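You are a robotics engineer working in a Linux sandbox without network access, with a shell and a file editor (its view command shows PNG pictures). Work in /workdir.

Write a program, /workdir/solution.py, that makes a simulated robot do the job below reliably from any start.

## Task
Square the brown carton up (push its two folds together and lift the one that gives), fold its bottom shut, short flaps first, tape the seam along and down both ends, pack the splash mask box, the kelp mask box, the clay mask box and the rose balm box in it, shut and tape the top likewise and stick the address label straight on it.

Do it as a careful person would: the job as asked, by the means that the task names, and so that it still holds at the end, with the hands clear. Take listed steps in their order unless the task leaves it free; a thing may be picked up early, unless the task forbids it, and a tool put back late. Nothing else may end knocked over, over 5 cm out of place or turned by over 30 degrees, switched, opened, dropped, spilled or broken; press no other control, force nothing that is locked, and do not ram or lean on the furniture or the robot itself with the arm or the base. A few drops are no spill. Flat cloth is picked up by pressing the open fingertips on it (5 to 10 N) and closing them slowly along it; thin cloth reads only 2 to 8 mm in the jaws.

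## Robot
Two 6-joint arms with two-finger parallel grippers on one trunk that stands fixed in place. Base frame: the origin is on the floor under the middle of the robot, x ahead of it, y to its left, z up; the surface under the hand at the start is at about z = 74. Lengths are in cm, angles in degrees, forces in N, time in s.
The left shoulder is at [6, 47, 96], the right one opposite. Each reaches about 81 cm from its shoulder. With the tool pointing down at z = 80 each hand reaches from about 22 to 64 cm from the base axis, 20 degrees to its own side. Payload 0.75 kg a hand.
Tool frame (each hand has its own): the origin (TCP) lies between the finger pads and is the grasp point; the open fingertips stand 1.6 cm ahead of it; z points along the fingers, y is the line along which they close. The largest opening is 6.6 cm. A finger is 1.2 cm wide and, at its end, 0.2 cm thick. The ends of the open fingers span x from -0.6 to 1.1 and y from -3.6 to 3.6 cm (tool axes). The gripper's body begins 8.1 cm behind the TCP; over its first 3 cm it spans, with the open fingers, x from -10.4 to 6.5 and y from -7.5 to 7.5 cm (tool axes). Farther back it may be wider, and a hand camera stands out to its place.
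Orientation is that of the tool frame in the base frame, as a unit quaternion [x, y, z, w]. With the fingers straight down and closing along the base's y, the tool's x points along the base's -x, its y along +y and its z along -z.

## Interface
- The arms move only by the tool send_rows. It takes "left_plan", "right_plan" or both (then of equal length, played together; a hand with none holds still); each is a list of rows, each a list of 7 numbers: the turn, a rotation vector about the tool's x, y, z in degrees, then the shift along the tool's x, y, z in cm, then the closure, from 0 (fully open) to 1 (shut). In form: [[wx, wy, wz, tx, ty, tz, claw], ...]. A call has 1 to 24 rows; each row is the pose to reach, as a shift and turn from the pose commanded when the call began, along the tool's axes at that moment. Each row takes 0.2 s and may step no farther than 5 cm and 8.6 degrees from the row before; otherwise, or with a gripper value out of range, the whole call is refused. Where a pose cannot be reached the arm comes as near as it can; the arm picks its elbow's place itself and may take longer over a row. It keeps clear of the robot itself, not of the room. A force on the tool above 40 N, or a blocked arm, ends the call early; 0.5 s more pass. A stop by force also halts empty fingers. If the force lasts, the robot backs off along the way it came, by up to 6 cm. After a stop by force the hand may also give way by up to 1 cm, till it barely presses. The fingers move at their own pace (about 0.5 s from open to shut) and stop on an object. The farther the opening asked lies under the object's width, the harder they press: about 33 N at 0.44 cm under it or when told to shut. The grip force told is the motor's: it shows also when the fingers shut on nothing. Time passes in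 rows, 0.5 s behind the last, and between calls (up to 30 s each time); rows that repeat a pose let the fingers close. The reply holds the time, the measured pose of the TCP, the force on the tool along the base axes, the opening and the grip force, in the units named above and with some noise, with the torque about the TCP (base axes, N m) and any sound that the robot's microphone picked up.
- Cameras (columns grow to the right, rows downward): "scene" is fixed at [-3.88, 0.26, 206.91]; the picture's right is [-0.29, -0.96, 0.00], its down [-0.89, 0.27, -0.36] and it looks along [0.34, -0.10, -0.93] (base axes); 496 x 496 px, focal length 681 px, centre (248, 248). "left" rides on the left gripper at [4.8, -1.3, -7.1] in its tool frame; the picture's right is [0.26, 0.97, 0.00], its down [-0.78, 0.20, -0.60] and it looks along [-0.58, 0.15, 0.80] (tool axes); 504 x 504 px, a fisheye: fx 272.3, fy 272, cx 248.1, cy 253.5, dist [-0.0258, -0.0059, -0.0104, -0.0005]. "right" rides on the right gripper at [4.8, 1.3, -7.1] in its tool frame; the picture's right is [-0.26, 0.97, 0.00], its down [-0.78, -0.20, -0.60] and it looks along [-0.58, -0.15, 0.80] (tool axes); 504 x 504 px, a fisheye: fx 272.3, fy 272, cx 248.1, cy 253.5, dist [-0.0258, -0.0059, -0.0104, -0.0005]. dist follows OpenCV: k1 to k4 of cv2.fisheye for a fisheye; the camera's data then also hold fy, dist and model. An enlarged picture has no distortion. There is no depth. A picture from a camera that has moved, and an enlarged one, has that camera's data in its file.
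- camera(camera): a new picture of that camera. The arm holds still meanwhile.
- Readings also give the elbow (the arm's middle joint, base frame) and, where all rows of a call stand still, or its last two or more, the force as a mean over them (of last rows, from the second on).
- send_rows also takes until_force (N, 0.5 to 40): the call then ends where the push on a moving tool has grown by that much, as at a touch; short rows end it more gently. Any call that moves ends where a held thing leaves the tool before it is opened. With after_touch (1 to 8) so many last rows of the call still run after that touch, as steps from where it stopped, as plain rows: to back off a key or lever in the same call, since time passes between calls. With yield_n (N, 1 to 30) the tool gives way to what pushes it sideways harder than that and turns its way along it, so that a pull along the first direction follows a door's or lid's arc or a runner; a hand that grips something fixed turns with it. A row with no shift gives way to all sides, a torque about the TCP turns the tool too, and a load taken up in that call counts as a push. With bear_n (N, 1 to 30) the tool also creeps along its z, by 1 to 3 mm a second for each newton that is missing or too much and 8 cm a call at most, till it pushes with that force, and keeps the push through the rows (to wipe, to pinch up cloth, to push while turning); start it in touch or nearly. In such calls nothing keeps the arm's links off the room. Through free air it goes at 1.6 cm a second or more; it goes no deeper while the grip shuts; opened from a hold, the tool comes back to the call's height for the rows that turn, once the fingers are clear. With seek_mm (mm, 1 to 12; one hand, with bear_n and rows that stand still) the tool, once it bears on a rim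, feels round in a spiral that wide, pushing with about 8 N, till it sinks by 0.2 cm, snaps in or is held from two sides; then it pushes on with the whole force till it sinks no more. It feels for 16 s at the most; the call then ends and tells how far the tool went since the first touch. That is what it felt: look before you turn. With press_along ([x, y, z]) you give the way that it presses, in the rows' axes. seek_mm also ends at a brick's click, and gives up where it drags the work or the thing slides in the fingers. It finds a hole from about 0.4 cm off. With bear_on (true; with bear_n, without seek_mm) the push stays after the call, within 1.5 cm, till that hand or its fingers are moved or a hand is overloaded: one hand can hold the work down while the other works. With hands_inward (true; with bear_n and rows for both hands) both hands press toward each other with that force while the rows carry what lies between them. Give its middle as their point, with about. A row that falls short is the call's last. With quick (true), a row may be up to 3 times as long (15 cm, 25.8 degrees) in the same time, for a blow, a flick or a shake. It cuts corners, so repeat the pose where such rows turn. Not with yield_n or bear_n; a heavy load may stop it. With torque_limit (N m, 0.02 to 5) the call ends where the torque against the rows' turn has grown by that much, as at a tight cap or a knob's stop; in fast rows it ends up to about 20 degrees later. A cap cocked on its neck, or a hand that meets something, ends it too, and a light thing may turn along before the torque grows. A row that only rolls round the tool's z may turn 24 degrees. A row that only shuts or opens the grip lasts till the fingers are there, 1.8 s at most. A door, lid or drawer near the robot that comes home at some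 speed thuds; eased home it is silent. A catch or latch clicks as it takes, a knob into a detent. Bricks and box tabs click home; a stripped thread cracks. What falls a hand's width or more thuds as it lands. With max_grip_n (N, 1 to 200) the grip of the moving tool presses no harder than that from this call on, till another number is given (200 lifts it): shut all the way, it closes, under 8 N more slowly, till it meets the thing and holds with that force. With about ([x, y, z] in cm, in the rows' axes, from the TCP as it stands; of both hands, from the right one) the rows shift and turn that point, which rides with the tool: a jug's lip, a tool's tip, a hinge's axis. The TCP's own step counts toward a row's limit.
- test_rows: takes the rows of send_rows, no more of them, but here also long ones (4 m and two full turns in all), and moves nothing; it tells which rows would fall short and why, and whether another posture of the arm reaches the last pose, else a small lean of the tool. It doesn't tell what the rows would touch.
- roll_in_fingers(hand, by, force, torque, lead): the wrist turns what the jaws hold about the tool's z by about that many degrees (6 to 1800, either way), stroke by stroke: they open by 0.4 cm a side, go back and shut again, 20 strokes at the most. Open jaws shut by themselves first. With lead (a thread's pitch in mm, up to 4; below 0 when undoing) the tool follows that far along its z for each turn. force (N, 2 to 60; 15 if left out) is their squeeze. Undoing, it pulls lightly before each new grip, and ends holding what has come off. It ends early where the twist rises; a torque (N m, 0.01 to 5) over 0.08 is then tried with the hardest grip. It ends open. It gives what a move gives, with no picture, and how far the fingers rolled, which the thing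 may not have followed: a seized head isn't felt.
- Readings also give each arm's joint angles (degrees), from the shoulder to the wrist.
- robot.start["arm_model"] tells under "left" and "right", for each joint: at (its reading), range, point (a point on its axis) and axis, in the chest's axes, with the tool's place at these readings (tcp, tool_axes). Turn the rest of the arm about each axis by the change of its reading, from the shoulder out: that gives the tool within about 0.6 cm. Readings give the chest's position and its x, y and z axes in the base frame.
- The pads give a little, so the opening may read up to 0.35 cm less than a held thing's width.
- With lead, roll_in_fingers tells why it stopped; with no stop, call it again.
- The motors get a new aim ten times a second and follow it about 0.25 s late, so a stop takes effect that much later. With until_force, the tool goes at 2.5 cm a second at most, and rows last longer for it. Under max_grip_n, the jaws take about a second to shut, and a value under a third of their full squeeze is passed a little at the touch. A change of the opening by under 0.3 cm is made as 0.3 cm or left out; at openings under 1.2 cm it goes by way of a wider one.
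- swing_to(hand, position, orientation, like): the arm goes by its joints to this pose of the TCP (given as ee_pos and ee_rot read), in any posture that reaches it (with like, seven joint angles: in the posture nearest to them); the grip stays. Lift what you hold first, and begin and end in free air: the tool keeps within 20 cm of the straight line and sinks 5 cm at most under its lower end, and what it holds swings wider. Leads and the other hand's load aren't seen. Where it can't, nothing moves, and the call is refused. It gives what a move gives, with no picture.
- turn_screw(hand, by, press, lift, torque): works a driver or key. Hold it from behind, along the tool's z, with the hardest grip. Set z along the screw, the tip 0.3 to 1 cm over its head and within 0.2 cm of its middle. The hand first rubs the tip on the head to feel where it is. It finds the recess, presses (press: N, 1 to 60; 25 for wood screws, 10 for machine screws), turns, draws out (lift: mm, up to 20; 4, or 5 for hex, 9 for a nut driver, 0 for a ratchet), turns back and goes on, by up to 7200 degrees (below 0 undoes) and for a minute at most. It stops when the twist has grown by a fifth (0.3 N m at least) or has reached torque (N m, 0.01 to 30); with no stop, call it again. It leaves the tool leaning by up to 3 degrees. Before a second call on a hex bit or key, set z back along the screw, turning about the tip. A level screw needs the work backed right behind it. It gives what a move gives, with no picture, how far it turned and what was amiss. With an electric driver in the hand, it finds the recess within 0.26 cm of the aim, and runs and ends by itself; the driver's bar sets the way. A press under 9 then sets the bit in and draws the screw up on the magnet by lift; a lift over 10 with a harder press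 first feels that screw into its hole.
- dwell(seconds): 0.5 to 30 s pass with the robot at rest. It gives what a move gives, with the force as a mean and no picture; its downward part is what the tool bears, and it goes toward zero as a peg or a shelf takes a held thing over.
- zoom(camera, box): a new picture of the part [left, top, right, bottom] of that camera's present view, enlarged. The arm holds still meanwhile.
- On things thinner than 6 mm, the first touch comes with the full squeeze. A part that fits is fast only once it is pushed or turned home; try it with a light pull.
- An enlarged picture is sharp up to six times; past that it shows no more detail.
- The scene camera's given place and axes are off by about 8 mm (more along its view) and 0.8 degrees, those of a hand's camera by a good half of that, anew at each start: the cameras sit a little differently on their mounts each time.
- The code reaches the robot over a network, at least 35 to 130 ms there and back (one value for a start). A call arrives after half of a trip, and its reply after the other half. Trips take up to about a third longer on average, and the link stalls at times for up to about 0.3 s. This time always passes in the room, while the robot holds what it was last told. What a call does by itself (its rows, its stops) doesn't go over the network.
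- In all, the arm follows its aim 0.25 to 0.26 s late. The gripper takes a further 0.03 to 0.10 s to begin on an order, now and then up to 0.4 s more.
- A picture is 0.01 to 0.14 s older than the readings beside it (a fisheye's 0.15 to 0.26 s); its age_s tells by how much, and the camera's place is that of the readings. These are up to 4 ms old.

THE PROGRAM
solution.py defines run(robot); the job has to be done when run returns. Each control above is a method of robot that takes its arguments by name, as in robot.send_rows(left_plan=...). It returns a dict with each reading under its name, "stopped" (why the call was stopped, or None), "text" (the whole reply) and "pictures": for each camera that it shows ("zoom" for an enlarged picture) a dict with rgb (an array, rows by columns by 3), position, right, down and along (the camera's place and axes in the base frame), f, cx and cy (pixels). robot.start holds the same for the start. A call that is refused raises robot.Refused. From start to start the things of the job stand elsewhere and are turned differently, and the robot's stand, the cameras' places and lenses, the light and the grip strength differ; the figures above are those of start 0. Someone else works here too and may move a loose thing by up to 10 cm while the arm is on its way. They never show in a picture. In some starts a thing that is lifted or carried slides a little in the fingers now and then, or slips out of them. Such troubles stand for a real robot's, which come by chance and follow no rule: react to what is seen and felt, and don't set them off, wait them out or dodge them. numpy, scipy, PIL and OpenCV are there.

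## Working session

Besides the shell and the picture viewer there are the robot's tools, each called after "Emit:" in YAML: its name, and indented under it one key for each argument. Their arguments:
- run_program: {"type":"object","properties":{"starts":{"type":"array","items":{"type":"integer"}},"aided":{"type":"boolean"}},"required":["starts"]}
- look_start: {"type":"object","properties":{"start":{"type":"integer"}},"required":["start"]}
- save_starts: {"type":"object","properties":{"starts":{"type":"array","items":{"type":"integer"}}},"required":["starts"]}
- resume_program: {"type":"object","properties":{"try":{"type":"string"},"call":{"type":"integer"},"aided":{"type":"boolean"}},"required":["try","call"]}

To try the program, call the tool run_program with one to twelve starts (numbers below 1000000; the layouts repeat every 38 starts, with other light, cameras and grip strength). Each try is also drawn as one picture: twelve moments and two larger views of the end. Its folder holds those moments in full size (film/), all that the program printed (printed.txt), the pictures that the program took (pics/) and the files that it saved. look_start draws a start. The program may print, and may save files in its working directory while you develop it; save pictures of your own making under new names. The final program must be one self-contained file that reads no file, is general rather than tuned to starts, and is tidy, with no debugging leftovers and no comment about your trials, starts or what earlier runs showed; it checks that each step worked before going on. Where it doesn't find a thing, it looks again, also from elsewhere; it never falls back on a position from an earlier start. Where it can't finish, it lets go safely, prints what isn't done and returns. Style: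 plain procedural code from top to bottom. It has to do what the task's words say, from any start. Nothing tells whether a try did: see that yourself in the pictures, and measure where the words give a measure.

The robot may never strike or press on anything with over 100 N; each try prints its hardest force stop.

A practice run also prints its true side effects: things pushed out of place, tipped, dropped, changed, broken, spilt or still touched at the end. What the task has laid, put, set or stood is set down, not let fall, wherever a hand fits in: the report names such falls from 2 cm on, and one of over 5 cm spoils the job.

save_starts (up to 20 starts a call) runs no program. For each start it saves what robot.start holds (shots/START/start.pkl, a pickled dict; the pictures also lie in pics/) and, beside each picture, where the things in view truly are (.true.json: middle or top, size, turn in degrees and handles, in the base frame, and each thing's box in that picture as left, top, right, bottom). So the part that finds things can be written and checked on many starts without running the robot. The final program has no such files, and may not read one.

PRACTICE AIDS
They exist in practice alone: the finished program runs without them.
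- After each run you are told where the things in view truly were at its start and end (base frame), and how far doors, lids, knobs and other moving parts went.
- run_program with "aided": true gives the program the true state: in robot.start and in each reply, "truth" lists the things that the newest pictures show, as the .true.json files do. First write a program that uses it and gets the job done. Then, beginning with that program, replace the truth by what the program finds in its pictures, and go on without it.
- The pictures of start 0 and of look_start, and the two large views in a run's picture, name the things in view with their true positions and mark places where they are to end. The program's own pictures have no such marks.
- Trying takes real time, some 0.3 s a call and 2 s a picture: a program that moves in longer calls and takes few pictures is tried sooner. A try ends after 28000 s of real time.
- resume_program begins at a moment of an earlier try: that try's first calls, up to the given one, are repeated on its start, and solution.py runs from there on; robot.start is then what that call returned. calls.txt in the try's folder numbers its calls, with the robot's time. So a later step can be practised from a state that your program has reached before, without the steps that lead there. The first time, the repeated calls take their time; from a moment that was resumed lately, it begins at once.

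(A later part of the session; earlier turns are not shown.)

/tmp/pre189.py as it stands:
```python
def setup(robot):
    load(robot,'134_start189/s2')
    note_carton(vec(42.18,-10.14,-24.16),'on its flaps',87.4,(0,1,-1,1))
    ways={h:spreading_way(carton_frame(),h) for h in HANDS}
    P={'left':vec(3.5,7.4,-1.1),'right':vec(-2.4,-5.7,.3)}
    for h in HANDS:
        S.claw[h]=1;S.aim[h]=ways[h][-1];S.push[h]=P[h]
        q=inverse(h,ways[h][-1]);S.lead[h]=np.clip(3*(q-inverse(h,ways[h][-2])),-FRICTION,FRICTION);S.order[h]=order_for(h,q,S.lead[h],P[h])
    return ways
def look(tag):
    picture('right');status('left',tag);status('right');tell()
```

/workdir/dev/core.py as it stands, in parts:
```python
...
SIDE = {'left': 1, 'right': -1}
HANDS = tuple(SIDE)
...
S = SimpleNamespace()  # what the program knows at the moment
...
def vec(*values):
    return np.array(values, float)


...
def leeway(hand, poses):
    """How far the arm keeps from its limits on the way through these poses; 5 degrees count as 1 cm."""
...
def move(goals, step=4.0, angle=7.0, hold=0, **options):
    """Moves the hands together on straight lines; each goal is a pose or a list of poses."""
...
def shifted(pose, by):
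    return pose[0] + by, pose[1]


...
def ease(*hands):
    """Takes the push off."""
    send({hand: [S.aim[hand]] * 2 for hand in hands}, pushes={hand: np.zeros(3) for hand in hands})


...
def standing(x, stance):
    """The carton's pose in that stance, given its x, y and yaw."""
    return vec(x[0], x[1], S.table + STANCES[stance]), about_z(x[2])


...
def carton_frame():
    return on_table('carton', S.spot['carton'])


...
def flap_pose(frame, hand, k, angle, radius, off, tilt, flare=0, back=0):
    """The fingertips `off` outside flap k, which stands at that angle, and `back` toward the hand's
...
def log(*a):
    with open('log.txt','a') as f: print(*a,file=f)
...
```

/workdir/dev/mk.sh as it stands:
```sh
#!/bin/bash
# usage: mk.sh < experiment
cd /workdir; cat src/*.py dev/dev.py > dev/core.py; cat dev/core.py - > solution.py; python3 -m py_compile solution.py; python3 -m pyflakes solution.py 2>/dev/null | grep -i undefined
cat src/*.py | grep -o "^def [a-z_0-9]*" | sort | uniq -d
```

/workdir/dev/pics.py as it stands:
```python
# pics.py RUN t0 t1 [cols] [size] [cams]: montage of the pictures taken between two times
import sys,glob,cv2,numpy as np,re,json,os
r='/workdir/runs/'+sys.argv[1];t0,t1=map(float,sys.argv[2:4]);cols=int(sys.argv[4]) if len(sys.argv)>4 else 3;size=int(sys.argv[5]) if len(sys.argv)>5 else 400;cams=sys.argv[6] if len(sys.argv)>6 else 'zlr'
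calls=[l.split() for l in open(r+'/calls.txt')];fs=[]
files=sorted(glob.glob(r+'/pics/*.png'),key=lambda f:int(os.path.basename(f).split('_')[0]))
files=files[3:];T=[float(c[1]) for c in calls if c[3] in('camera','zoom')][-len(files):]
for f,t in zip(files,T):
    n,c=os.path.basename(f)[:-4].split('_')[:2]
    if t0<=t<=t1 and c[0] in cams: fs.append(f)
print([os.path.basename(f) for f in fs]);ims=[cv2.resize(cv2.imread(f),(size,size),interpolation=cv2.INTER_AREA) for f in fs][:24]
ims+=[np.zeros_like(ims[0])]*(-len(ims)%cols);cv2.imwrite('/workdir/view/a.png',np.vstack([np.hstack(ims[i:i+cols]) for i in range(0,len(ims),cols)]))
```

Emit:
resume_program:
  try: "134_start189"
  call: 485
  aided: false

```text
start 189: the program ran to its end; ended at 704 s after 18 calls; force stops 0; side effects: order carton front bottom is still touched; picture: runs/137_start189/film.png
truly, at the start (base frame, cm): splash mask box middle [44.4, -3.8, 76.3], turned -16.0 degrees; brown carton inside top [47.3, -26.4, 81.8], turned -76.0 degrees; kelp mask box middle [59.9, -7.4, 75.8], turned -3.0 degrees; clay mask box middle [44.4, 8.8, 76.3], turned -50.0 degrees; rose balm box middle [45.8, 17.8, 75.6], turned -4.0 degrees; address label middle [57.5, 9.6, 81.5], turned -101.0 degrees; brown carton front bottom flap middle [43.0, -27.4, 74.2], turned to 0.0 degrees (shut 90.0, open 0.0); brown carton left bottom flap middle [42.6, -23.9, 74.8], turned to 0.0 degrees (shut 90.0, open 0.0); brown carton back bottom flap middle [46.6, -42.0, 75.1], turned to 0.0 degrees (shut 90.0, open 0.0); label feeder middle [60.0, 9.1, 77.7], turned -101.0 degrees; brown carton left wall middle [51.3, -21.8, 74.8], turned to 2.0 degrees (shut 90.0, open 0.0); brown carton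 back wall middle [55.7, -39.8, 75.1], turned to 178.0 degrees (shut 90.0, open 0.0); small pink bowl middle [43.2, 31.7, 75.8], turned -90.0 degrees; brown carton left top flap middle [60.1, -19.7, 74.8], turned to 0.0 degrees (shut 90.0, open 0.0); brown carton front top flap middle [61.3, -23.0, 74.2], turned to 0.0 degrees (shut 90.0, open 0.0); brown carton back top flap middle [64.8, -37.6, 75.1], turned to 0.0 degrees (shut 90.0, open 0.0)
truly, at the end (base frame, cm): brown carton middle [37.6, -18.2, 92.4], turned -36.0 degrees; splash mask box middle [34.0, -54.1, 76.3], turned -91.0 degrees; brown carton inside top [42.1, -11.9, 97.1], turned -36.0 degrees; kelp mask box middle [37.5, -72.4, 75.8], turned -1.0 degrees; clay mask box middle [55.4, 21.0, 76.3], turned 178.0 degrees; address label middle [57.5, 9.6, 81.5], turned -101.0 degrees; brown carton front bottom flap middle [36.8, -19.3, 101.5], turned to -25.0 degrees (shut 90.0, open 0.0); brown carton back bottom flap middle [47.3, -4.1, 100.9], turned to -23.7 degrees (shut 90.0, open 0.0); brown carton right bottom flap middle [51.1, -18.2, 101.2], turned to 0.0 degrees (shut 90.0, open 0.0); brown carton back wall middle [46.3, -5.6, 91.9], turned to 88.6 degrees (shut 90.0, open 0.0); brown carton left bottom flap middle [32.9, -5.0, 101.1], turned to -1.4 degrees (shut 90.0, open 0.0); brown carton right wall middle [51.0, -18.5, 92.2], turned to 91.4 degrees (shut 90.0, open 0.0); brown carton left wall middle [32.9, -5.3, 92.1], turned to 91.4 degrees (shut 90.0, open 0.0); brown carton front top flap middle [37.5, -18.4, 83.0], turned to 1.4 degrees (shut 90.0, open 0.0); brown carton back top flap middle [46.1, -5.8, 82.5], turned to -0.1 degrees (shut 90.0, open 0.0); brown carton right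 top flap middle [50.8, -18.7, 83.2], turned to 0.1 degrees (shut 90.0, open 0.0)
truly, parts that move: brown carton front bottom flap turns from 90 (shut) to 0 (open) degrees: 0 at the start, -38.8 to 0 on the way, -25 at the end; brown carton left bottom flap turns from 90 (shut) to 0 (open) degrees: 0 at the start, -1.4 to 0 on the way, -1.4 at the end; brown carton back bottom flap turns from 90 (shut) to 0 (open) degrees: 0 at the start, -46.6 to 0 on the way, -23.7 at the end; brown carton left wall turns from 90 (shut) to 0 (open) degrees: 2 at the start, 2 to 95.7 on the way, 91.4 at the end; brown carton back wall turns from 90 (shut) to 0 (open) degrees: 178 at the start, 84.3 to 178 on the way, 88.6 at the end; brown carton left top flap turns from 90 (shut) to 0 (open) degrees: 0 at the start, 0 to 0 on the way, 0 at the end; brown carton front top flap turns from 90 (shut) to 0 (open) degrees: 0 at the start, 0 to 1.5 on the way, 1.4 at the end; brown carton back top flap turns from 90 (shut) to 0 (open) degrees: 0 at the start, -0.2 to 0.5 on the way, -0.1 at the end
```

```bash
cd /workdir; python3 dev/pics.py 137_start189 600 800 3 450 zoom; (cat /tmp/pre189.py; cat <<'E'
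def run(robot):
    ways=setup(robot)
    u=carton_frame()[1][:,1]
    move({'left':S.aim['left']},hold=2,pushes={'left':S.push['left']*.3-6*Z});look('pressed')
    for k in range(6):
        move({'right':shifted(S.aim['right'],.7*Z+.3*u)},step=1,pushes={'right':0*Z});look('up %d'%k)
    move({'left':shifted(S.aim['left'],6*Z)},pushes={'left':0*Z});look('left up')
E
) | dev/mk.sh
```

```text
['540_zoom.png', '544_zoom.png', '548_zoom.png', '552_zoom.png']
```

View /workdir/view/a.png

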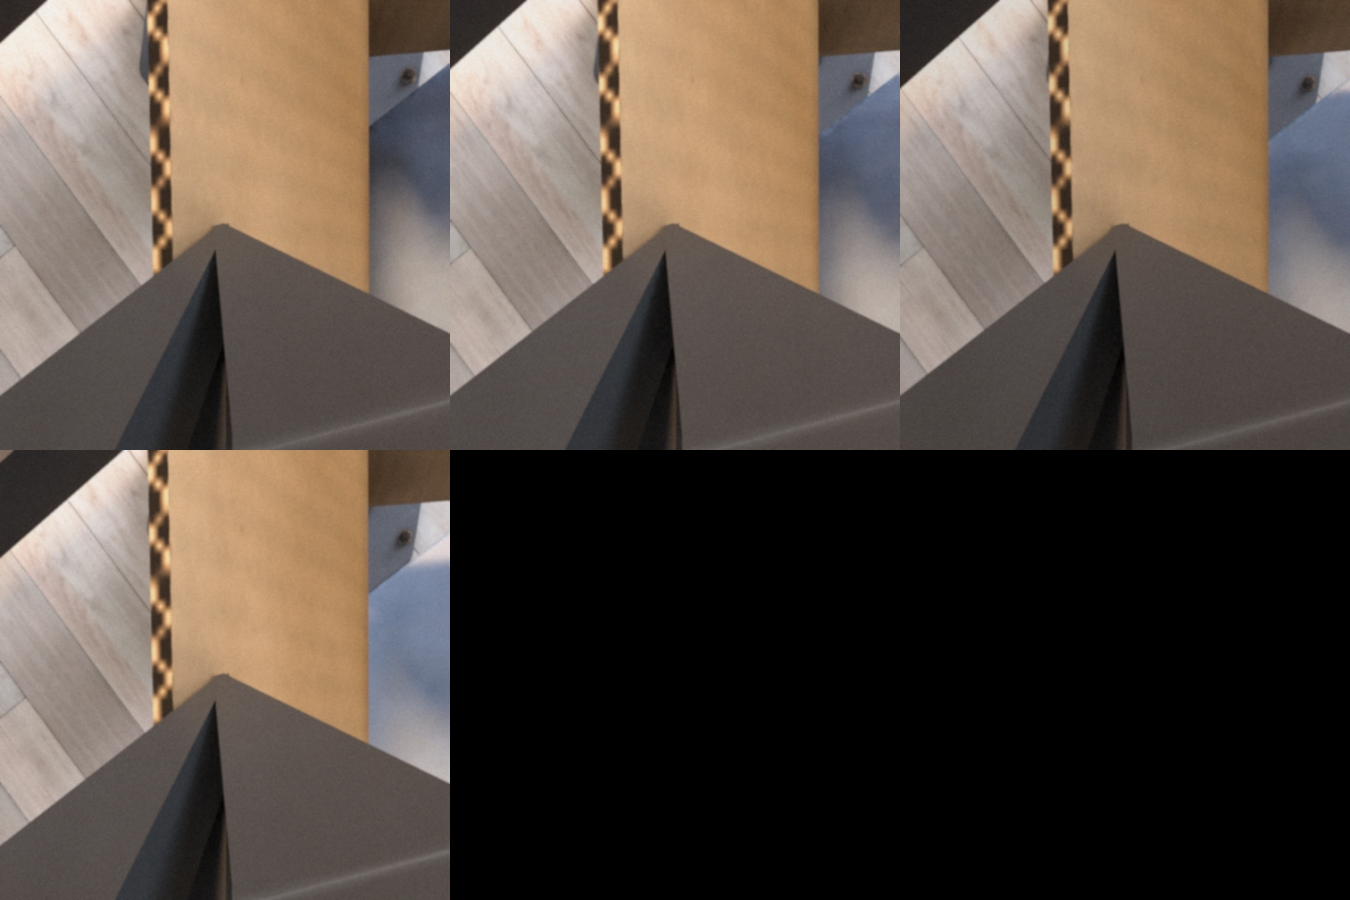

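Emit:
resume_program:
  try: "134_start189"
  call: 485
  aided: true

```text
start 189: the program ran to its end; ended at 707 s after 24 calls; force stops 0; side effects: order carton front bottom is still touched; picture: runs/138_start189/film.png
truly, at the start (base frame, cm): splash mask box middle [44.4, -3.8, 76.3], turned -16.0 degrees; brown carton inside top [47.3, -26.4, 81.8], turned -76.0 degrees; kelp mask box middle [59.9, -7.4, 75.8], turned -3.0 degrees; clay mask box middle [44.4, 8.8, 76.3], turned -50.0 degrees; rose balm box middle [45.8, 17.8, 75.6], turned -4.0 degrees; address label middle [57.5, 9.6, 81.5], turned -101.0 degrees; brown carton front bottom flap middle [43.0, -27.4, 74.2], turned to 0.0 degrees (shut 90.0, open 0.0); brown carton left bottom flap middle [42.6, -23.9, 74.8], turned to 0.0 degrees (shut 90.0, open 0.0); brown carton back bottom flap middle [46.6, -42.0, 75.1], turned to 0.0 degrees (shut 90.0, open 0.0); label feeder middle [60.0, 9.1, 77.7], turned -101.0 degrees; brown carton left wall middle [51.3, -21.8, 74.8], turned to 2.0 degrees (shut 90.0, open 0.0); brown carton back wall middle [55.7, -39.8, 75.1], turned to 178.0 degrees (shut 90.0, open 0.0); small pink bowl middle [43.2, 31.7, 75.8], turned -90.0 degrees; brown carton left top flap middle [60.1, -19.7, 74.8], turned to 0.0 degrees (shut 90.0, open 0.0); brown carton front top flap middle [61.3, -23.0, 74.2], turned to 0.0 degrees (shut 90.0, open 0.0); brown carton back top flap middle [64.8, -37.6, 75.1], turned to 0.0 degrees (shut 90.0, open 0.0)
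truly, at the end (base frame, cm): brown carton middle [37.6, -16.6, 90.2], turned -38.0 degrees; splash mask box middle [34.0, -54.1, 76.3], turned -91.0 degrees; brown carton inside top [42.7, -10.3, 94.5], turned -38.0 degrees; kelp mask box middle [37.5, -72.4, 75.8], turned -1.0 degrees; clay mask box middle [55.4, 21.0, 76.3], turned 178.0 degrees; rose balm box middle [56.6, -50.8, 75.6], turned -149.0 degrees; address label middle [57.5, 9.6, 81.5], turned -101.0 degrees; brown carton front bottom flap middle [37.2, -17.4, 99.4], turned to -24.8 degrees (shut 90.0, open 0.0); brown carton back bottom flap middle [48.5, -2.7, 97.8], turned to -24.9 degrees (shut 90.0, open 0.0); brown carton right bottom flap middle [51.6, -16.9, 98.4], turned to 0.0 degrees (shut 90.0, open 0.0); brown carton left bottom flap middle [34.0, -3.1, 98.7], turned to -1.4 degrees (shut 90.0, open 0.0); brown carton back wall middle [46.9, -4.5, 89.0], turned to 89.4 degrees (shut 90.0, open 0.0); brown carton right wall middle [51.1, -17.4, 89.5], turned to 90.6 degrees (shut 90.0, open 0.0); brown carton left wall middle [33.5, -3.6, 89.7], turned to 90.6 degrees (shut 90.0, open 0.0); brown carton front top flap middle [37.1, -17.1, 80.9], turned to 1.4 degrees (shut 90.0, open 0.0); brown carton right top flap middle [50.5, -18.0, 80.5], turned to 0.1 degrees (shut 90.0, open 0.0)
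truly, parts that move: brown carton front bottom flap turns from 90 (shut) to 0 (open) degrees: 0 at the start, -38.8 to 0 on the way, -24.8 at the end; brown carton left bottom flap turns from 90 (shut) to 0 (open) degrees: 0 at the start, -1.4 to 0 on the way, -1.4 at the end; brown carton back bottom flap turns from 90 (shut) to 0 (open) degrees: 0 at the start, -47.6 to 0 on the way, -24.9 at the end; brown carton left wall turns from 90 (shut) to 0 (open) degrees: 2 at the start, 2 to 95.9 on the way, 90.6 at the end; brown carton back wall turns from 90 (shut) to 0 (open) degrees: 178 at the start, 84.1 to 178 on the way, 89.4 at the end; brown carton left top flap turns from 90 (shut) to 0 (open) degrees: 0 at the start, 0 to 0 on the way, 0 at the end; brown carton front top flap turns from 90 (shut) to 0 (open) degrees: 0 at the start, 0 to 1.8 on the way, 1.4 at the end; brown carton back top flap turns from 90 (shut) to 0 (open) degrees: 0 at the start, -2.8 to 0.5 on the way, -1.5 at the end
```

```bash
cd /workdir; cut -c1-230 runs/138_start189/log.txt
```

```text
pressed t699.1 l tip[49.23  0.2  98.03] lag[-0.87 -0.98 -0.37] r[ 0.3 -0.1  0.8] push[ 1.   2.2 -6.3] F[-0.1 -0.7  3.9] w0.0 q[ 52.  39.  50. -17.  63.  33.] 
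 t699.1 r tip[ 35.98 -19.72  97.77] lag[ 0.02  0.21 -0.12] r[-0.3 -0.1  0. ] push[-2.4 -5.7  0.3] F[2.1 4.1 2.8] w0.0 q[ 29.  23.  78.  26. 100.  53.] 
 699.1 C[38.4, -17.1, 87.1]y-38t90 fbf=-38 ftf=2 kbf=-47 kw=84 lw=96 rw=96
up 0 t700.2 l tip[48.83 -0.05 97.97] lag[-0.47 -0.73 -0.31] r[0.1 0.3 0.4] push[ 1.   2.2 -6.3] F[-1.4 -0.2  3.7] w0.0 q[ 53.  39.  50. -17.  63.  33.] 
 t700.2 r tip[ 35.88 -18.96  98.65] lag[ 0.25 -0.27 -0.29] r[ 0.3 -0.2 -0. ] push[0. 0. 0.] F[-1.4 -0.5 -1.9] w0.0 q[ 30.  23.  76.  27. 101.  54.] 
 700.2 C[37.6, -17.2, 87.4]y-37t91 fbf=-28 kbf=-47 ktf=-3 kw=87 lw=93 rw=93
up 1 t701.2 l tip[48.82 -0.02 97.96] lag[-0.46 -0.75 -0.31] r[0.2 0.3 0.6] push[ 1.   2.2 -6.3] F[-1.6  0.1  2.3] w0.0 q[ 53.  39.  50. -17.  63.  33.] 
 t701.2 r tip[ 36.07 -18.68  99.04] lag[ 0.18 -0.28  0.02] r[ 0.2  0.2 -0.1] push[0. 0. 0.] F[-1.6  0.1 -1.2] w0.0 q[ 30.  24.  74.  27. 102.  55.] 
 701.2 C[37.6, -17.1, 87.7]y-36t92 fbf=-27 kbf=-45 ktf=-3 kw=88 lw=92 rw=92
up 2 t702.3 l tip[48.81 -0.04 97.96] lag[-0.46 -0.74 -0.31] r[0.1 0.4 0.5] push[ 1.   2.2 -6.3] F[-0.9  0.   2.5] w0.0 q[ 53.  39.  50. -17.  63.  33.] 
 t702.3 r tip[ 36.25 -18.4   99.67] lag[ 0.13 -0.28  0.08] r[-0.   0.3  0. ] push[0. 0. 0.] F[-1.7 -0.9 -2. ] w0.0 q[ 30.  24.  72.  27. 103.  56.] 
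 702.3 C[37.6, -17.2, 88.3]y-36t94 fbf=-28 kbf=-42 ktf=-3 kw=88 lw=92 rw=92
up 3 t703.3 l tip[48.8  -0.04 97.95] lag[-0.45 -0.74 -0.3 ] r[0.1 0.4 0.5] push[ 1.   2.2 -6.3] F[-0.8  0.2  1.2] w0.0 q[ 53.  39.  50. -17.  63.  33.] 
 t703.3 r tip[ 36.36 -18.18 100.36] lag[ 0.14 -0.22  0.09] r[-0.2  0.4  0.1] push[0. 0. 0.] F[-1.9 -0.7 -2.4] w0.0 q[ 30.  25.  70.  27. 105.  57.] 
 703.3 C[37.4, -17.2, 89.0]y-36t97 fbf=-30 kbf=-38 ktf=-2 kw=89 lw=91 rw=91
up 4 t704.4 l tip[48.79 -0.03 97.94] lag[-0.44 -0.75 -0.29] r[0.1 0.4 0.5] push[ 1.   2.2 -6.3] F[ 0.3 -0.4  2.1] w0.0 q[ 53.  39.  50. -17.  63.  33.] 
 t704.4 r tip[ 36.46 -17.93 101.12] lag[ 0.16 -0.2   0.04] r[-0.4  0.4  0.3] push[0. 0. 0.] F[-2.5 -0.7 -2.6] w0.0 q[ 30.  25.  68.  27. 106.  58.] 
 704.4 C[37.2, -17.2, 89.8]y-37t100 fbf=-31 kbf=-35 ktf=-2 kw=88 lw=92 rw=92
up 5 t705.5 l tip[48.8  -0.02 97.93] lag[-0.45 -0.75 -0.28] r[0.2 0.4 0.5] push[ 1.   2.2 -6.3] F[-1.   0.2  2. ] w0.0 q[ 53.  39.  50. -17.  63.  33.] 
 t705.5 r tip[ 36.55 -17.68 101.71] lag[ 0.2  -0.19  0.15] r[-0.5  0.6  0.2] push[0. 0. 0.] F[-2.5 -1.3 -2.8] w0.0 q[ 31.  26.  66.  28. 108.  59.] 
 705.5 C[37.2, -17.3, 90.3]y-38t102 fbf=-32 kbf=-32 kw=88 lw=92 rw=92
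left up t706.7 l tip[ 48.82  -0.49 104.06] lag[-0.46 -0.29 -0.41] r[-0.4 -0.1  0.4] push[0. 0. 0.] F[-1.9  3.7 -1.3] w0.0 q[ 53.  42.  32. -16.  76.  29.] 
 t706.7 r tip[ 36.56 -17.62 101.72] lag[ 0.18 -0.24  0.13] r[-0.5  0.6  0.1] push[0. 0. 0.] F[-1.7 -1.6 -1.7] w0.0 q[ 31.  26.  66.  28. 108.  59.] 
 706.7 C[37.6, -16.6, 90.2]y-38t95 fbf=-25 kbf=-25 kw=89 lw=91 rw=91
```

```bash
cd /workdir; (cat /tmp/pre189.py; cat <<'E'
def run(robot):
    ways=setup(robot);F=carton_frame()
    for flare in (12,24,36):
        g={h:flap_pose(F,h,1+SIDE[h],-40+flare/3,6,-.55,33,flare,-1.8) for h in HANDS};log([leeway(h,[g[h]]) for h in HANDS])
        move(g,step=1,angle=5);look('flare %d'%flare)
    ease(*HANDS)
    for k in range(2):
        move({h:shifted(S.aim[h],2.5*Z) for h in HANDS},step=1);look('up %d'%k)
E
) | dev/mk.sh
```

```text
(no output)
```

Emit:
resume_program:
  try: "134_start189"
  call: 485
  aided: true

```text
start 189: the program ran to its end; ended at 706 s after 16 calls; force stops 0; side effects: order carton back is still touched; order carton front bottom is still touched; order carton back bottom is still touched; picture: runs/139_start189/film.png
truly, at the start (base frame, cm): splash mask box middle [44.4, -3.8, 76.3], turned -16.0 degrees; brown carton inside top [47.3, -26.4, 81.8], turned -76.0 degrees; kelp mask box middle [59.9, -7.4, 75.8], turned -3.0 degrees; clay mask box middle [44.4, 8.8, 76.3], turned -50.0 degrees; rose balm box middle [45.8, 17.8, 75.6], turned -4.0 degrees; address label middle [57.5, 9.6, 81.5], turned -101.0 degrees; brown carton front bottom flap middle [43.0, -27.4, 74.2], turned to 0.0 degrees (shut 90.0, open 0.0); brown carton left bottom flap middle [42.6, -23.9, 74.8], turned to 0.0 degrees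 (shut 90.0, open 0.0); brown carton back bottom flap middle [46.6, -42.0, 75.1], turned to 0.0 degrees (shut 90.0, open 0.0); label feeder middle [60.0, 9.1, 77.7], turned -101.0 degrees; brown carton left wall middle [51.3, -21.8, 74.8], turned to 2.0 degrees (shut 90.0, open 0.0); brown carton back wall middle [55.7, -39.8, 75.1], turned to 178.0 degrees (shut 90.0, open 0.0); small pink bowl middle [43.2, 31.7, 75.8], turned -90.0 degrees; brown carton left top flap middle [60.1, -19.7, 74.8], turned to 0.0 degrees (shut 90.0, open 0.0); brown carton front top flap middle [61.3, -23.0, 74.2], turned to 0.0 degrees (shut 90.0, open 0.0); brown carton back top flap middle [64.8, -37.6, 75.1], turned to 0.0 degrees (shut 90.0, open 0.0)
truly, at the end (base frame, cm): brown carton middle [40.7, -12.5, 94.6], turned -38.0 degrees; splash mask box middle [34.0, -54.1, 76.3], turned -91.0 degrees; brown carton inside top [44.2, -9.7, 102.6], turned -38.0 degrees; kelp mask box middle [37.5, -72.4, 75.8], turned -1.0 degrees; clay mask box middle [55.4, 21.0, 76.3], turned 178.0 degrees; rose balm box middle [56.6, -50.8, 75.6], turned -149.0 degrees; address label middle [57.5, 9.6, 81.5], turned -101.0 degrees; brown carton front bottom flap middle [37.8, -17.6, 101.6], turned to -25.8 degrees (shut 90.0, open 0.0); brown carton back wall middle [50.4, -3.1, 101.9], turned to 93.4 degrees (shut 90.0, open 0.0); brown carton back bottom flap middle [49.3, -6.2, 110.5], turned to -22.3 degrees (shut 90.0, open 0.0); brown carton back top flap middle [52.4, 1.1, 93.8], turned to 0.4 degrees (shut 90.0, open 0.0); brown carton left wall middle [36.9, -0.9, 99.7], turned to 86.6 degrees (shut 90.0, open 0.0); brown carton left bottom flap middle [34.9, -4.9, 107.5], turned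 to -1.4 degrees (shut 90.0, open 0.0); brown carton right bottom flap middle [52.4, -18.7, 104.7], turned to 0.0 degrees (shut 90.0, open 0.0); brown carton left top flap middle [38.8, 3.2, 91.9], turned to 0.0 degrees (shut 90.0, open 0.0); brown carton right wall middle [54.3, -14.6, 96.9], turned to 86.6 degrees (shut 90.0, open 0.0)
truly, parts that move: brown carton front bottom flap turns from 90 (shut) to 0 (open) degrees: 0 at the start, -38.8 to 0 on the way, -25.8 at the end; brown carton left bottom flap turns from 90 (shut) to 0 (open) degrees: 0 at the start, -1.4 to 0 on the way, -1.4 at the end; brown carton back bottom flap turns from 90 (shut) to 0 (open) degrees: 0 at the start, -46.6 to 0 on the way, -22.3 at the end; brown carton left wall turns from 90 (shut) to 0 (open) degrees: 2 at the start, 2 to 95.7 on the way, 86.6 at the end; brown carton back wall turns from 90 (shut) to 0 (open) degrees: 178 at the start, 84.3 to 178 on the way, 93.4 at the end; brown carton left top flap turns from 90 (shut) to 0 (open) degrees: 0 at the start, 0 to 0 on the way, 0 at the end; brown carton front top flap turns from 90 (shut) to 0 (open) degrees: 0 at the start, -0.6 to 0.6 on the way, -0.6 at the end; brown carton back top flap turns from 90 (shut) to 0 (open) degrees: 0 at the start, 0 to 0.5 on the way, 0.4 at the end
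```

```bash
cd /workdir; cut -c1-230 runs/139_start189/log.txt
```

```text
[5.036513971190537, np.float64(7.090494434532348)]
flare 12 t698.9 l tip[51.67  2.35 97.69] lag[-3.46 -3.44  0.19] r[ 1.7 -1.   3.2] push[ 3.5  7.4 -1.1] F[ 3.1 -2.2  0.4] w0.0 q[46. 35. 58. -7. 53. 31.] 
 t698.9 r tip[ 36.22 -19.94  97.99] lag[-0.07  0.76 -0.11] r[-1.  -0.2 -0.2] push[-2.4 -5.7  0.3] F[2.  2.3 3.6] w0.0 q[26. 18. 86. 31. 91. 43.] 
 698.9 C[38.5, -17.3, 87.1]y-37t88 fbf=-32 kbf=-23 kw=89 lw=91 rw=91
[np.float64(6.339592513852326), np.float64(8.616748576313352)]
flare 24 t700.5 l tip[51.07  1.59 97.74] lag[-3.02 -3.03  0.35] r[ 1.5 -0.6  3. ] push[ 3.5  7.4 -1.1] F[ 3.7 -3.8  0.6] w0.0 q[43. 32. 66.  7. 44. 25.] 
 t700.5 r tip[ 36.43 -19.75  97.69] lag[-0.13  0.9   0.4 ] r[-1.4  0.2 -0.2] push[-2.4 -5.7  0.3] F[2.8 1.3 0.2] w0.0 q[23. 14. 94. 38. 83. 32.] 
 700.5 C[40.2, -14.7, 87.9]y-38t68 fbf=-23 kbf=-23 kw=90 lw=90 rw=90
[np.float64(4.962315761181847), np.float64(9.759052738755917)]
flare 36 t701.9 l tip[50.94  1.23 97.98] lag[-3.04 -3.01  0.28] r[ 1.5 -0.6  3.2] push[ 3.5  7.4 -1.1] F[ 2.9 -2.2  0.4] w0.0 q[40. 30. 71. 26. 37. 14.] 
 t701.9 r tip[ 36.5  -19.37  97.86] lag[-0.04  0.87  0.4 ] r[-1.5  0.2 -0.3] push[-2.4 -5.7  0.3] F[3.5 1.6 0.4] w0.0 q[ 20.  11. 101.  47.  77.  19.] 
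 701.9 C[41.1, -12.6, 89.7]y-37t56 fbf=-23 kbf=-23 kw=91 lw=89 rw=89
up 0 t704.4 l tip[ 48.39  -1.25 100.95] lag[-0.48 -0.54 -0.19] r[-0.2  0.1  0.4] push[0. 0. 0.] F[ 0.4  0.5 -1.2] w0.0 q[43. 29. 68. 26. 41. 17.] 
 t704.4 r tip[ 36.58 -18.98 100.6 ] lag[-0.12  0.48  0.16] r[-0.4  0.5 -0.4] push[0. 0. 0.] F[-0.2  0.8 -2.7] w0.0 q[20. 10. 98. 48. 81. 22.] 
 704.4 C[40.7, -12.5, 92.0]y-38t61 fbf=-26 kbf=-22 kw=93 lw=87 rw=87
up 1 t705.9 l tip[ 48.34  -1.16 103.47] lag[-0.43 -0.62 -0.21] r[-0.1  0.2  0.5] push[0. 0. 0.] F[ 0.6 -0.3 -2. ] w0.0 q[43. 28. 64. 24. 45. 20.] 
 t705.9 r tip[ 36.57 -18.91 103.16] lag[-0.11  0.41  0.1 ] r[-0.4  0.5 -0.4] push[0. 0. 0.] F[ 0.8 -1.2 -3.1] w0.0 q[20.  9. 95. 47. 84. 25.] 
 705.9 C[40.7, -12.5, 94.6]y-38t61 fbf=-26 kbf=-22 kw=93 lw=87 rw=87
```

```bash
cd /workdir; (cat /tmp/pre189.py; cat <<'E'
def run(robot):
    ways=setup(robot);F=carton_frame()
    ease(*HANDS)
    move({h:w[-3] for h,w in ways.items()},step=2.5)
    G=standing(vec(42.6,-10.3,-36),'on its flaps')
    P=lambda r,off:flap_pose(G,'left',2,0,r,off,25,35)
    move({'left':[shifted(S.aim['left'],5*Z),P(12,7),P(-1.5,5),P(-1.5,1)]},step=2.5);look('blocked')
    for k in range(5):
        move({'right':shifted(S.aim['right'],.8*G[1][:,1])},step=1,pushes={'right':(2+2*k)*G[1][:,1],'left':-(1+1.5*k)*G[1][:,1]});look('in %d'%k)
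    ease(*HANDS)
    move({'left':P(-1.5,5)});move({'right':shifted(S.aim['right'],5*Z)},step=1);look('up')
E
) | dev/mk.sh
```

```text
(no output)
```

Emit:
resume_program:
  try: "134_start189"
  call: 485
  aided: true

```text
start 189: the program ran to its end; ended at 713 s after 25 calls; force stops 0; side effects: order carton front bottom is still touched; order carton back bottom is still touched; picture: runs/140_start189/film.png
truly, at the start (base frame, cm): splash mask box middle [44.4, -3.8, 76.3], turned -16.0 degrees; brown carton inside top [47.3, -26.4, 81.8], turned -76.0 degrees; kelp mask box middle [59.9, -7.4, 75.8], turned -3.0 degrees; clay mask box middle [44.4, 8.8, 76.3], turned -50.0 degrees; rose balm box middle [45.8, 17.8, 75.6], turned -4.0 degrees; address label middle [57.5, 9.6, 81.5], turned -101.0 degrees; brown carton front bottom flap middle [43.0, -27.4, 74.2], turned to 0.0 degrees (shut 90.0, open 0.0); brown carton left bottom flap middle [42.6, -23.9, 74.8], turned to 0.0 degrees (shut 90.0, open 0.0); brown carton back bottom flap middle [46.6, -42.0, 75.1], turned to 0.0 degrees (shut 90.0, open 0.0); label feeder middle [60.0, 9.1, 77.7], turned -101.0 degrees; brown carton left wall middle [51.3, -21.8, 74.8], turned to 2.0 degrees (shut 90.0, open 0.0); brown carton back wall middle [55.7, -39.8, 75.1], turned to 178.0 degrees (shut 90.0, open 0.0); small pink bowl middle [43.2, 31.7, 75.8], turned -90.0 degrees; brown carton left top flap middle [60.1, -19.7, 74.8], turned to 0.0 degrees (shut 90.0, open 0.0); brown carton front top flap middle [61.3, -23.0, 74.2], turned to 0.0 degrees (shut 90.0, open 0.0); brown carton back top flap middle [64.8, -37.6, 75.1], turned to 0.0 degrees (shut 90.0, open 0.0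)
truly, at the end (base frame, cm): brown carton middle [39.2, -15.1, 91.6], turned -38.0 degrees; splash mask box middle [34.0, -54.1, 76.3], turned -91.0 degrees; brown carton inside top [44.5, -8.4, 94.8], turned -38.0 degrees; kelp mask box middle [37.5, -72.4, 75.8], turned -1.0 degrees; clay mask box middle [55.4, 21.0, 76.3], turned 178.0 degrees; rose balm box middle [56.6, -50.8, 75.6], turned -149.0 degrees; address label middle [57.5, 9.6, 81.5], turned -101.0 degrees; brown carton front bottom flap middle [39.2, -15.1, 100.7], turned to -32.1 degrees (shut 90.0, open 0.0); brown carton back bottom flap middle [50.0, -0.8, 97.1], turned to -12.9 degrees (shut 90.0, open 0.0); brown carton back wall middle [48.2, -3.1, 88.2], turned to 88.8 degrees (shut 90.0, open 0.0); brown carton right bottom flap middle [53.7, -14.5, 98.7], turned to 0.0 degrees (shut 90.0, open 0.0); brown carton back top flap middle [46.9, -4.9, 79.1], turned to 1.4 degrees (shut 90.0, open 0.0); brown carton left bottom flap middle [36.1, -0.6, 98.7], turned to -1.4 degrees (shut 90.0, open 0.0); brown carton left wall middle [34.9, -2.2, 89.9], turned to 91.2 degrees (shut 90.0, open 0.0); brown carton right wall middle [52.5, -16.0, 89.9], turned to 91.2 degrees (shut 90.0, open 0.0); label feeder middle [60.0, 9.1, 77.7], turned -101.0 degrees
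truly, parts that move: brown carton front bottom flap turns from 90 (shut) to 0 (open) degrees: 0 at the start, -38.8 to 0 on the way, -32.1 at the end; brown carton left bottom flap turns from 90 (shut) to 0 (open) degrees: 0 at the start, -1.4 to 0 on the way, -1.4 at the end; brown carton back bottom flap turns from 90 (shut) to 0 (open) degrees: 0 at the start, -46.6 to 0 on the way, -12.9 at the end; brown carton left wall turns from 90 (shut) to 0 (open) degrees: 2 at the start, 2 to 95.7 on the way, 91.2 at the end; brown carton back wall turns from 90 (shut) to 0 (open) degrees: 178 at the start, 84.3 to 178 on the way, 88.8 at the end; brown carton left top flap turns from 90 (shut) to 0 (open) degrees: 0 at the start, 0 to 0 on the way, 0 at the end; brown carton front top flap turns from 90 (shut) to 0 (open) degrees: 0 at the start, 0 to 1.4 on the way, 1.3 at the end; brown carton back top flap turns from 90 (shut) to 0 (open) degrees: 0 at the start, 0 to 7 on the way, 1.4 at the end
```

```bash
cd /workdir; cut -c1-230 runs/140_start189/log.txt
```

```text
blocked t703.3 l tip[47.85 -3.45 91.92] lag[-0.17  0.13 -0.71] r[-0.5 -0.3 -0.1] push[0. 0. 0.] F[-2.5  2.7  0.7] w0.0 q[41. 44. 56. 37. 53. -3.] 
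 t703.3 r tip[ 36.48 -18.47  98.49] lag[-0.05 -0.08 -0.25] r[ 0.   0.3 -0.2] push[0. 0. 0.] F[-0.7 -1.7  1.5] w0.0 q[ 30.  25.  74.  27. 101.  55.] 
 703.3 C[38.2, -16.8, 87.2]y-36t90 fbf=-25 kbf=-20 kw=89 lw=91 rw=91
in 0 t704.4 l tip[48.09 -3.34 91.96] lag[-0.42  0.03 -0.75] r[-0.6 -0.4  0.1] push[0. 0. 0.] F[-2.1  4.2  3.3] w0.0 q[41. 44. 56. 37. 53. -3.] 
 t704.4 r tip[ 36.84 -17.92  98.55] lag[ 0.06  0.02 -0.32] r[ 0.   0.4 -0.3] push[1.2 1.6 0. ] F[-4.3 -5.9  2. ] w0.0 q[ 30.  26.  71.  27. 102.  56.] 
 704.4 C[38.3, -16.4, 87.1]y-36t90 fbf=-23 kbf=-18 ktf=2 kw=90 lw=90 rw=90
in 1 t705.7 l tip[48.57 -2.94 91.96] lag[-0.89 -0.37 -0.75] r[-0.4 -0.5  0.7] push[0. 0. 0.] F[-0.5  5.5  3.1] w0.0 q[40. 44. 56. 37. 53. -3.] 
 t705.7 r tip[ 37.21 -17.25  98.61] lag[ 0.17  0.   -0.37] r[-0.4  0.4 -0.2] push[2.4 3.2 0. ] F[-6.4 -7.   3. ] w0.0 q[ 31.  28.  69.  27. 103.  57.] 
 705.7 C[38.6, -15.8, 87.1]y-37t90 fbf=-21 kbf=-17 ktf=5 kw=90 lw=90 rw=90
in 2 t706.8 l tip[49.03 -2.57 91.96] lag[-1.36 -0.75 -0.76] r[-0.5 -0.6  1.2] push[0. 0. 0.] F[0.6 5.1 2.4] w0.0 q[40. 44. 56. 37. 53. -3.] 
 t706.8 r tip[ 37.66 -16.53  98.68] lag[ 0.19 -0.08 -0.44] r[-0.3  0.3 -0.1] push[3.5 4.9 0. ] F[-7. -6.  3.] w0.0 q[ 31.  29.  66.  27. 104.  58.] 
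 706.8 C[39.1, -15.2, 87.1]y-39t90 fbf=-20 kbf=-12 ktf=7 kw=88 lw=92 rw=92
in 3 t707.9 l tip[49.53 -2.19 91.95] lag[-1.86 -1.13 -0.74] r[-0.3 -0.8  1.7] push[0. 0. 0.] F[1.4 6.7 1.8] w0.0 q[39. 44. 56. 37. 53. -3.] 
 t707.9 r tip[ 38.2  -15.87  98.63] lag[ 0.12 -0.09 -0.39] r[-0.3  0.3 -0.5] push[4.7 6.5 0. ] F[-8.5 -8.1  3.1] w0.0 q[ 31.  31.  63.  28. 105.  59.] 
 707.9 C[39.6, -14.6, 87.1]y-39t90 fbf=-20 kbf=-8 ktf=6 kw=88 lw=92 rw=92
in 4 t708.9 l tip[50.05 -1.73 91.96] lag[-2.38 -1.58 -0.75] r[-0.2 -0.9  2.3] push[0. 0. 0.] F[2.8 7.4 2.1] w0.0 q[39. 44. 56. 37. 53. -3.] 
 t708.9 r tip[ 38.71 -15.2   98.67] lag[ 0.08 -0.11 -0.43] r[-0.1  0.4 -0.5] push[5.9 8.1 0. ] F[-10.2 -11.2   4. ] w0.0 q[ 32.  33.  60.  28. 106.  60.] 
 708.9 C[40.1, -14.0, 87.1]y-39t90 fbf=-20 kbf=-6 ktf=7 kw=89 lw=91 rw=91
up t712.7 l tip[50.58  0.53 91.62] lag[-0.55 -0.61 -0.41] r[-0.5  0.4  0.4] push[0. 0. 0.] F[ 4.  -1.1  0.9] w0.0 q[36. 44. 58. 39. 56. -8.] 
 t712.7 r tip[ 38.59 -15.34 102.97] lag[0.2  0.03 0.27] r[-0.9  0.9  0.2] push[0. 0. 0.] F[-6.3 -4.2 -4.4] w0.0 q[ 32.  34.  50.  29. 114.  64.] 
 712.7 C[39.2, -15.1, 91.6]y-38t103 fbf=-32 kbf=-13 kw=89 lw=91 rw=91
```

```bash
cd /workdir; ls runs/134_start153/pics | grep png | head -60 | tr '\n' ' '; python3 dev/pics.py 134_start153 100 200 3 480; sed -n 1,100p src/c_fit.py; sed -n '/^def prepare/,/^def calibrate/p' src/b_vision.py | head -120
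```

```text
000_left.png 000_right.png 000_scene.png 002_scene.png 003_zoom.png 007_left.png 010_left.png 014_left.png 018_left.png 022_left.png 026_left.png 030_left.png 033_left.png 037_left.png 040_left.png 044_left.png 048_left.png 053_right.png 056_right.png 060_right.png 064_right.png 068_right.png 072_right.png 075_right.png 079_right.png 082_right.png 086_right.png 089_right.png 093_right.png 098_zoom.png 103_left.png 106_left.png 111_zoom.png 115_right.png 119_right.png 123_zoom.png 128_right.png 131_right.png 137_zoom.png 141_left.png 144_left.png 148_left.png 152_zoom.png 157_right.png 160_right.png 164_right.png 168_zoom.png 172_right.png 176_right.png 179_right.png 184_zoom.png 188_right.png 191_right.png 195_right.png 208_scene.png 209_zoom.png 212_left.png 215_left.png 218_left.png 222_left.png ['082_right.png', '086_right.png', '089_right.png', '093_right.png', '098_zoom.png', '103_left.png', '106_left.png', '111_zoom.png', '115_right.png', '119_right.png', '123_zoom.png', '128_right.png', '131_right.png', '137_zoom.png', '141_left.png', '144_left.png', '148_left.png']


# ---------------------------------------------------------------- fitting shapes to pictures

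def outline(parts):
    pieces = [shape.pieces @ axes.T for shape, _, axes in parts]
    for own, (_, place, _) in zip(pieces, parts):
        own[:, 0] += place
    return np.concatenate(pieces)


def facing(view, pieces, parts):
    """Which pieces of edges the parts themselves leave open to the camera."""
    middle, _, a, b = pieces.swapaxes(0, 1)
    back = view.origin - middle
    one, other = (a * back).sum(1) > 0, (b * back).sum(1) > 0
    return np.where((a * b).sum(1) < 0.8, one | other, one ^ other) \
        & (first_hit(parts, view.origin, -unit(back)) > np.linalg.norm(back, axis=1) - 0.3)


def edges_near(view, pieces, shifts):
    """The picture's edges beside each piece: how far off (pixels) and how clear they are, how far
    each of the shifts moves the piece across itself, and how exact a match can be."""
    line = project(view, pieces[:, :1] + pieces[:, 1:2] * np.linspace(-0.8, 0.8, 7)[:, None])
    across = unit(line[:, -1] - line[:, 0] + 1e-9)[:, ::-1] * vec(1, -1)
    effect = ((project(view, pieces[:, 0] + 0.01 * shifts) - line[:, 3]) * across).sum(-1).T / 0.01
    exact = np.hypot(0.7, 0.08 * view.focal[0] / np.linalg.norm(pieces[:, 0] - view.origin, axis=1))
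    span = 2.5 * np.linalg.norm(effect, axis=1) + 3 * exact
    offsets = np.arange(-2 - int(min(span.max(), 70)), 3 + int(min(span.max(), 70)))
    pixels = line[:, None] + across[:, None, None] * offsets[:, None, None]
    tone = sample(view.tone, pixels.reshape(len(line), -1, 2)).reshape(len(line), -1, 7, 3)
    steps = np.sort(tone[:, 2:] - tone[:, :-2], axis=2)[:, :, 2:5].mean(2)
    slope = np.linalg.norm(steps, axis=-1)
    before, at, after = slope[:, :-2], slope[:, 1:-1], slope[:, 2:]
    peak = (at > before) & (at >= after) & (at > 0.025) & (np.abs(offsets[2:-2]) < span[:, None])
    where = offsets[2:-2] + (after - before) / np.maximum(4 * at - 2 * before - 2 * after, 1e-6) * peak
    clear = peak * at / (at + 0.06)
    best = np.argsort(-clear, axis=1)[:, :5]
    return np.take_along_axis(where, best, 1), np.take_along_axis(clear, best, 1), effect, exact


def sightings(model, x, spread, views, around):
    parts = model(x)
    pieces = outline(parts)
    shifts = np.array([outline(model(x + 0.01 * d))[:, 0] - pieces[:, 0] for d in np.diag(spread)]) / 0.01
    found = []
    for view in views:
        ends = project(view, pieces[:, :1] + pieces[:, 1:2] * vec(-1, 0, 1)[:, None])
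        keep = np.flatnonzero(in_sight(view, pieces[:, 0], ends[:, 1])
                              & (np.linalg.norm(ends[:, 2] - ends[:, 0], axis=1) > 5))
        keep = keep[facing(view, pieces[keep], parts + list(around))]
        if len(keep):
            found.append(edges_near(view, pieces[keep], shifts[:, keep]))
    return [np.concatenate(column) for column in zip(*found)]


def fit(model, x, spread, views, around=(), scales=(1, 0.35, 0.1)):
    """Moves a model's parameters, by about their spread at most, till its edges lie on those of the
    pictures. Returns them and how well the pictures bear them out, from 0 to 1."""
    x, spread, chance = np.array(x, float), np.array(spread, float), np.random.default_rng(0)
    gone, support = np.zeros(len(x)), 0.0
    for scale in scales:
        seen = sightings(model, x, spread * scale, views, around)
        if not seen:
            return x, 0.0
        where, clear, effect, exact = seen
        blur = np.hypot(exact, 0.25 * np.linalg.norm(effect, axis=1))

        def matches(step, tolerance):
            return clear * np.exp(-0.5 * (((step @ effect.T)[..., None] - where) / tolerance[:, None]) ** 2)

        trials = np.vstack([np.zeros(len(x)), chance.normal(size=(300, len(x)))])
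        step = trials[np.argmax(matches(trials, blur).max(2).sum(1) - 0.5 * ((gone + trials * scale) ** 2).sum(1))]
        for share in (1, 1, 0.6, 0.3, 0.1, 0):
            tolerance = exact + share * (blur - exact)
            match = matches(step, tolerance)
            aim = where[np.arange(len(where)), match.argmax(1)]
            weighed = effect.T * match.max(1) / tolerance ** 2
            step = np.linalg.solve(weighed @ effect + scale ** 2 * np.eye(len(x)), weighed @ aim - scale * gone)
        x, gone = x + step * scale * spread, gone + step * scale
        support = matches(step, 1.3 * exact).max(1).sum() / (len(where) + 4)
    return x, float(support)


def edge_maps(view, grain):
    """How clear a straight edge lies near each pixel, for twelve directions; grain is in pixels."""
    shrink = max(1.0, grain / 3)
    tone = cv2.resize(view.tone, None, fx=1 / shrink, fy=1 / shrink, interpolation=cv2.INTER_AREA)
    dx, dy = cv2.Sobel(tone, -1, 1, 0) / 4, cv2.Sobel(tone, -1, 0, 1) / 4
    maps = []
    for angle in np.arange(12) * 15:
        stroke = np.zeros((9, 9), np.float32)
        for t in np.linspace(-4, 4, 17):
            stroke[round(4 + t * sin(angle)), round(4 + t * cos(angle))] += 1 / 17
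        across, along = (np.linalg.norm(cv2.filter2D(dx * a + dy * b, -1, stroke), axis=-1)
                         for a, b in ((sin(angle), -cos(angle)), (cos(angle), sin(angle))))
        slope = np.maximum(across - along, 0).astype(np.float32)
        clear = cv2.GaussianBlur(slope / (slope + 0.06), (0, 0), 1.0)
        maps.append(clear - 0.4 * cv2.GaussianBlur(clear, (0, 0), 5))
    return np.array(maps), shrink
def prepare(view):
    """Works out where the picture was taken from and where the arms hide the room."""
    view.origin, view.axes = place_camera(view, S.zero.get(view.camera), S.mount[view.camera])
    height, breadth = view.rgb.shape[:2]
    grid = np.stack(np.meshgrid(np.arange(2, breadth, 4), np.arange(2, height, 4)), -1)
    depth = first_hit(arm_parts(view.camera, view.reply), view.origin, rays_of(view, grid.reshape(-1, 2)))
    depth = np.minimum(depth, 1000).reshape(grid.shape[:2]).astype(np.float32)
    if view.dist is not None:
        depth[np.linalg.norm(grid - view.centre, axis=-1) > 272] = 0
    view.depth = cv2.erode(depth, np.ones((3, 3), np.uint8))
    view.tone = cv2.GaussianBlur(np.log(view.rgb.astype(np.float32) + 30), (0, 0), 0.7)
    return view


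def picture(camera, box=None):
    if box is None:
        data = S.robot.camera(camera=camera)['pictures'][camera]
    else:
        data = S.robot.zoom(camera=camera, box=[int(round(v)) for v in box])['pictures']['zoom']
    axes = Rotation.from_matrix(np.column_stack([data['right'], data['down'], data['along']])).as_matrix()
    return prepare(SimpleNamespace(
        camera=camera, rgb=np.array(data['rgb']), told=(vec(*data['position']), axes),
        reply={key: value for key, value in S.reply.items() if key.startswith(HANDS)},
        focal=vec(data['f'], data.get('fy') or data['f']), centre=vec(data['cx'], data['cy']),
        dist=data['dist'] if data.get('model') == 'fisheye' else None))


def overview(middle, radius):
    """An enlarged picture of that part of the room from the scene camera."""
    size = S.scene.rgb.shape[0]
    half = min(radius * S.scene.focal[0] / norm(middle - S.scene.origin), size / 2 - 1)
    spot = np.clip(project(S.scene, middle), half, size - half)
    return picture('scene', [*(spot - half), *(spot + half)])


def bulge(view, angle):
    return 1 + sum(k * angle ** (2 * i + 2) for i, k in enumerate(view.dist))


def project(view, points):
    q = (points - view.origin) @ view.axes
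    if view.dist is None:
        return view.centre + view.focal * q[..., :2] / np.maximum(q[..., 2:], 1e-3)
    radius = np.linalg.norm(q[..., :2], axis=-1, keepdims=True) + 1e-9
    angle = np.minimum(np.arctan2(radius, q[..., 2:]), 1.35)
    return view.centre + view.focal * q[..., :2] / radius * angle * bulge(view, angle)


def rays_of(view, pixels):
    q = (pixels - view.centre) / view.focal
    if view.dist is None:
        return unit(np.column_stack([q, np.ones(len(q))])) @ view.axes.T
    angle = radius = np.linalg.norm(q, axis=-1, keepdims=True) + 1e-9
    for _ in range(8):
        angle = np.minimum(radius / bulge(view, angle), 1.35)
    return np.hstack([q / radius * np.sin(angle), np.cos(angle)]) @ view.axes.T


def sample(image, pixels):
    pixels = (pixels - 0.5).astype(np.float32)
    return cv2.remap(image, pixels[..., 0], pixels[..., 1], cv2.INTER_LINEAR, borderMode=cv2.BORDER_REPLICATE)


def in_sight(view, points, pixels):
    inside = ((pixels > 3) & (pixels < vec(*view.rgb.shape[1::-1]) - 3)).all(-1)
    cell = np.clip(pixels // 4, 0, vec(*view.depth.shape[::-1]) - 1).astype(int)
    return inside & (view.depth[cell[..., 1], cell[..., 0]] > np.linalg.norm(points - view.origin, axis=-1))


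def looking(hand, eye, target, up=Z):
    """The tool's pose that puts the hand's camera at `eye`, facing `target`."""
    s = SIDE[hand]
    axes = tool(target - eye, -up) @ tool(vec(-0.58, 0.15 * s, 0.8), vec(-0.78, 0.2 * s, -0.6)).T
    return eye - axes @ vec(4.8, -1.3 * s, -7.1), axes


# ---------------------------------------------------------------- calibration

AWAY = vec(-20, -20, 105, 0, 85, 0)
SURVEY = [(47, -24, 138, -47, 45, -13), (76, 40, 51, -28, 94, 30), (70, 26, 56, -11, 69, 107),
          (62, 52, 34, -53, 93, -35), (68, 39, 51, -62, 72, -134), (30, 10, 80, 0, 75, -40),
          (4, 32, 68, 49, 110, -24), (7, 35, 50, 54, 106, 28), (6, 16, 91, 73, 72, 56),
          (-3, -15, 144, 79, 65, -26), (13, -31, 144, 56, 53, -12), (8, -12, 100, 0, 100, 8)]


def features(view):
    mask = cv2.resize((view.depth > 900).astype(np.uint8), view.rgb.shape[1::-1])
    finder = cv2.SIFT_create(1500, contrastThreshold=0.015, enable_precise_upscale=True)
    spots, looks = finder.detectAndCompute(cv2.cvtColor(view.rgb, cv2.COLOR_RGB2GRAY), mask)
    if len(spots) < 2:
        return np.zeros((2, 2)), np.zeros((2, 128), np.float32)
    return np.array([spot.pt for spot in spots]) + 0.5, np.sqrt(looks / looks.sum(1, keepdims=True))


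def link_features(views, found, tolerance, ratio):
    """Chains like features whose rays meet: the view, the landmark and the ray of each sighting."""
    rays = [rays_of(view, spots) for view, (spots, _) in zip(views, found)]
    first = np.cumsum([0] + [len(r) for r in rays])
    links = []
    for a in range(len(views)):
        for b in range(a):
            likeness = found[a][1] @ found[b][1].T
            i, j = np.arange(len(likeness)), likeness.argmax(1)
            best, mutual = likeness[i, j], likeness.argmax(0)[j] == i
            likeness[i, j] = -1
            keep = mutual & (1 - best < ratio ** 2 * (1 - likeness.max(1)))
            i, j = i[keep], j[keep]
            u, v, base = rays[a][i], rays[b][j], views[b].origin - views[a].origin
            uv = (u * v).sum(1)
            s = (u @ base - uv * (v @ base)) / np.maximum(1 - uv ** 2, 1e-6)
            t = s * uv - v @ base
            gap = np.linalg.norm(u * s[:, None] - v * t[:, None] - base, axis=1)
            keep = (s > 5) & (t > 5) & (gap < np.radians(tolerance) * (s + t))
            if keep.sum() >= 4:
                links.append([i[keep] + first[a], j[keep] + first[b]])
    if not links:
        raise Failed('the cameras show too little to measure the arms by')
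    links = np.hstack(links)
    mark = connected_components(coo_matrix((np.ones(links.shape[1]), links), (first[-1],) * 2), False)[1]
    owner = np.repeat(np.arange(len(views)), np.diff(first))
```

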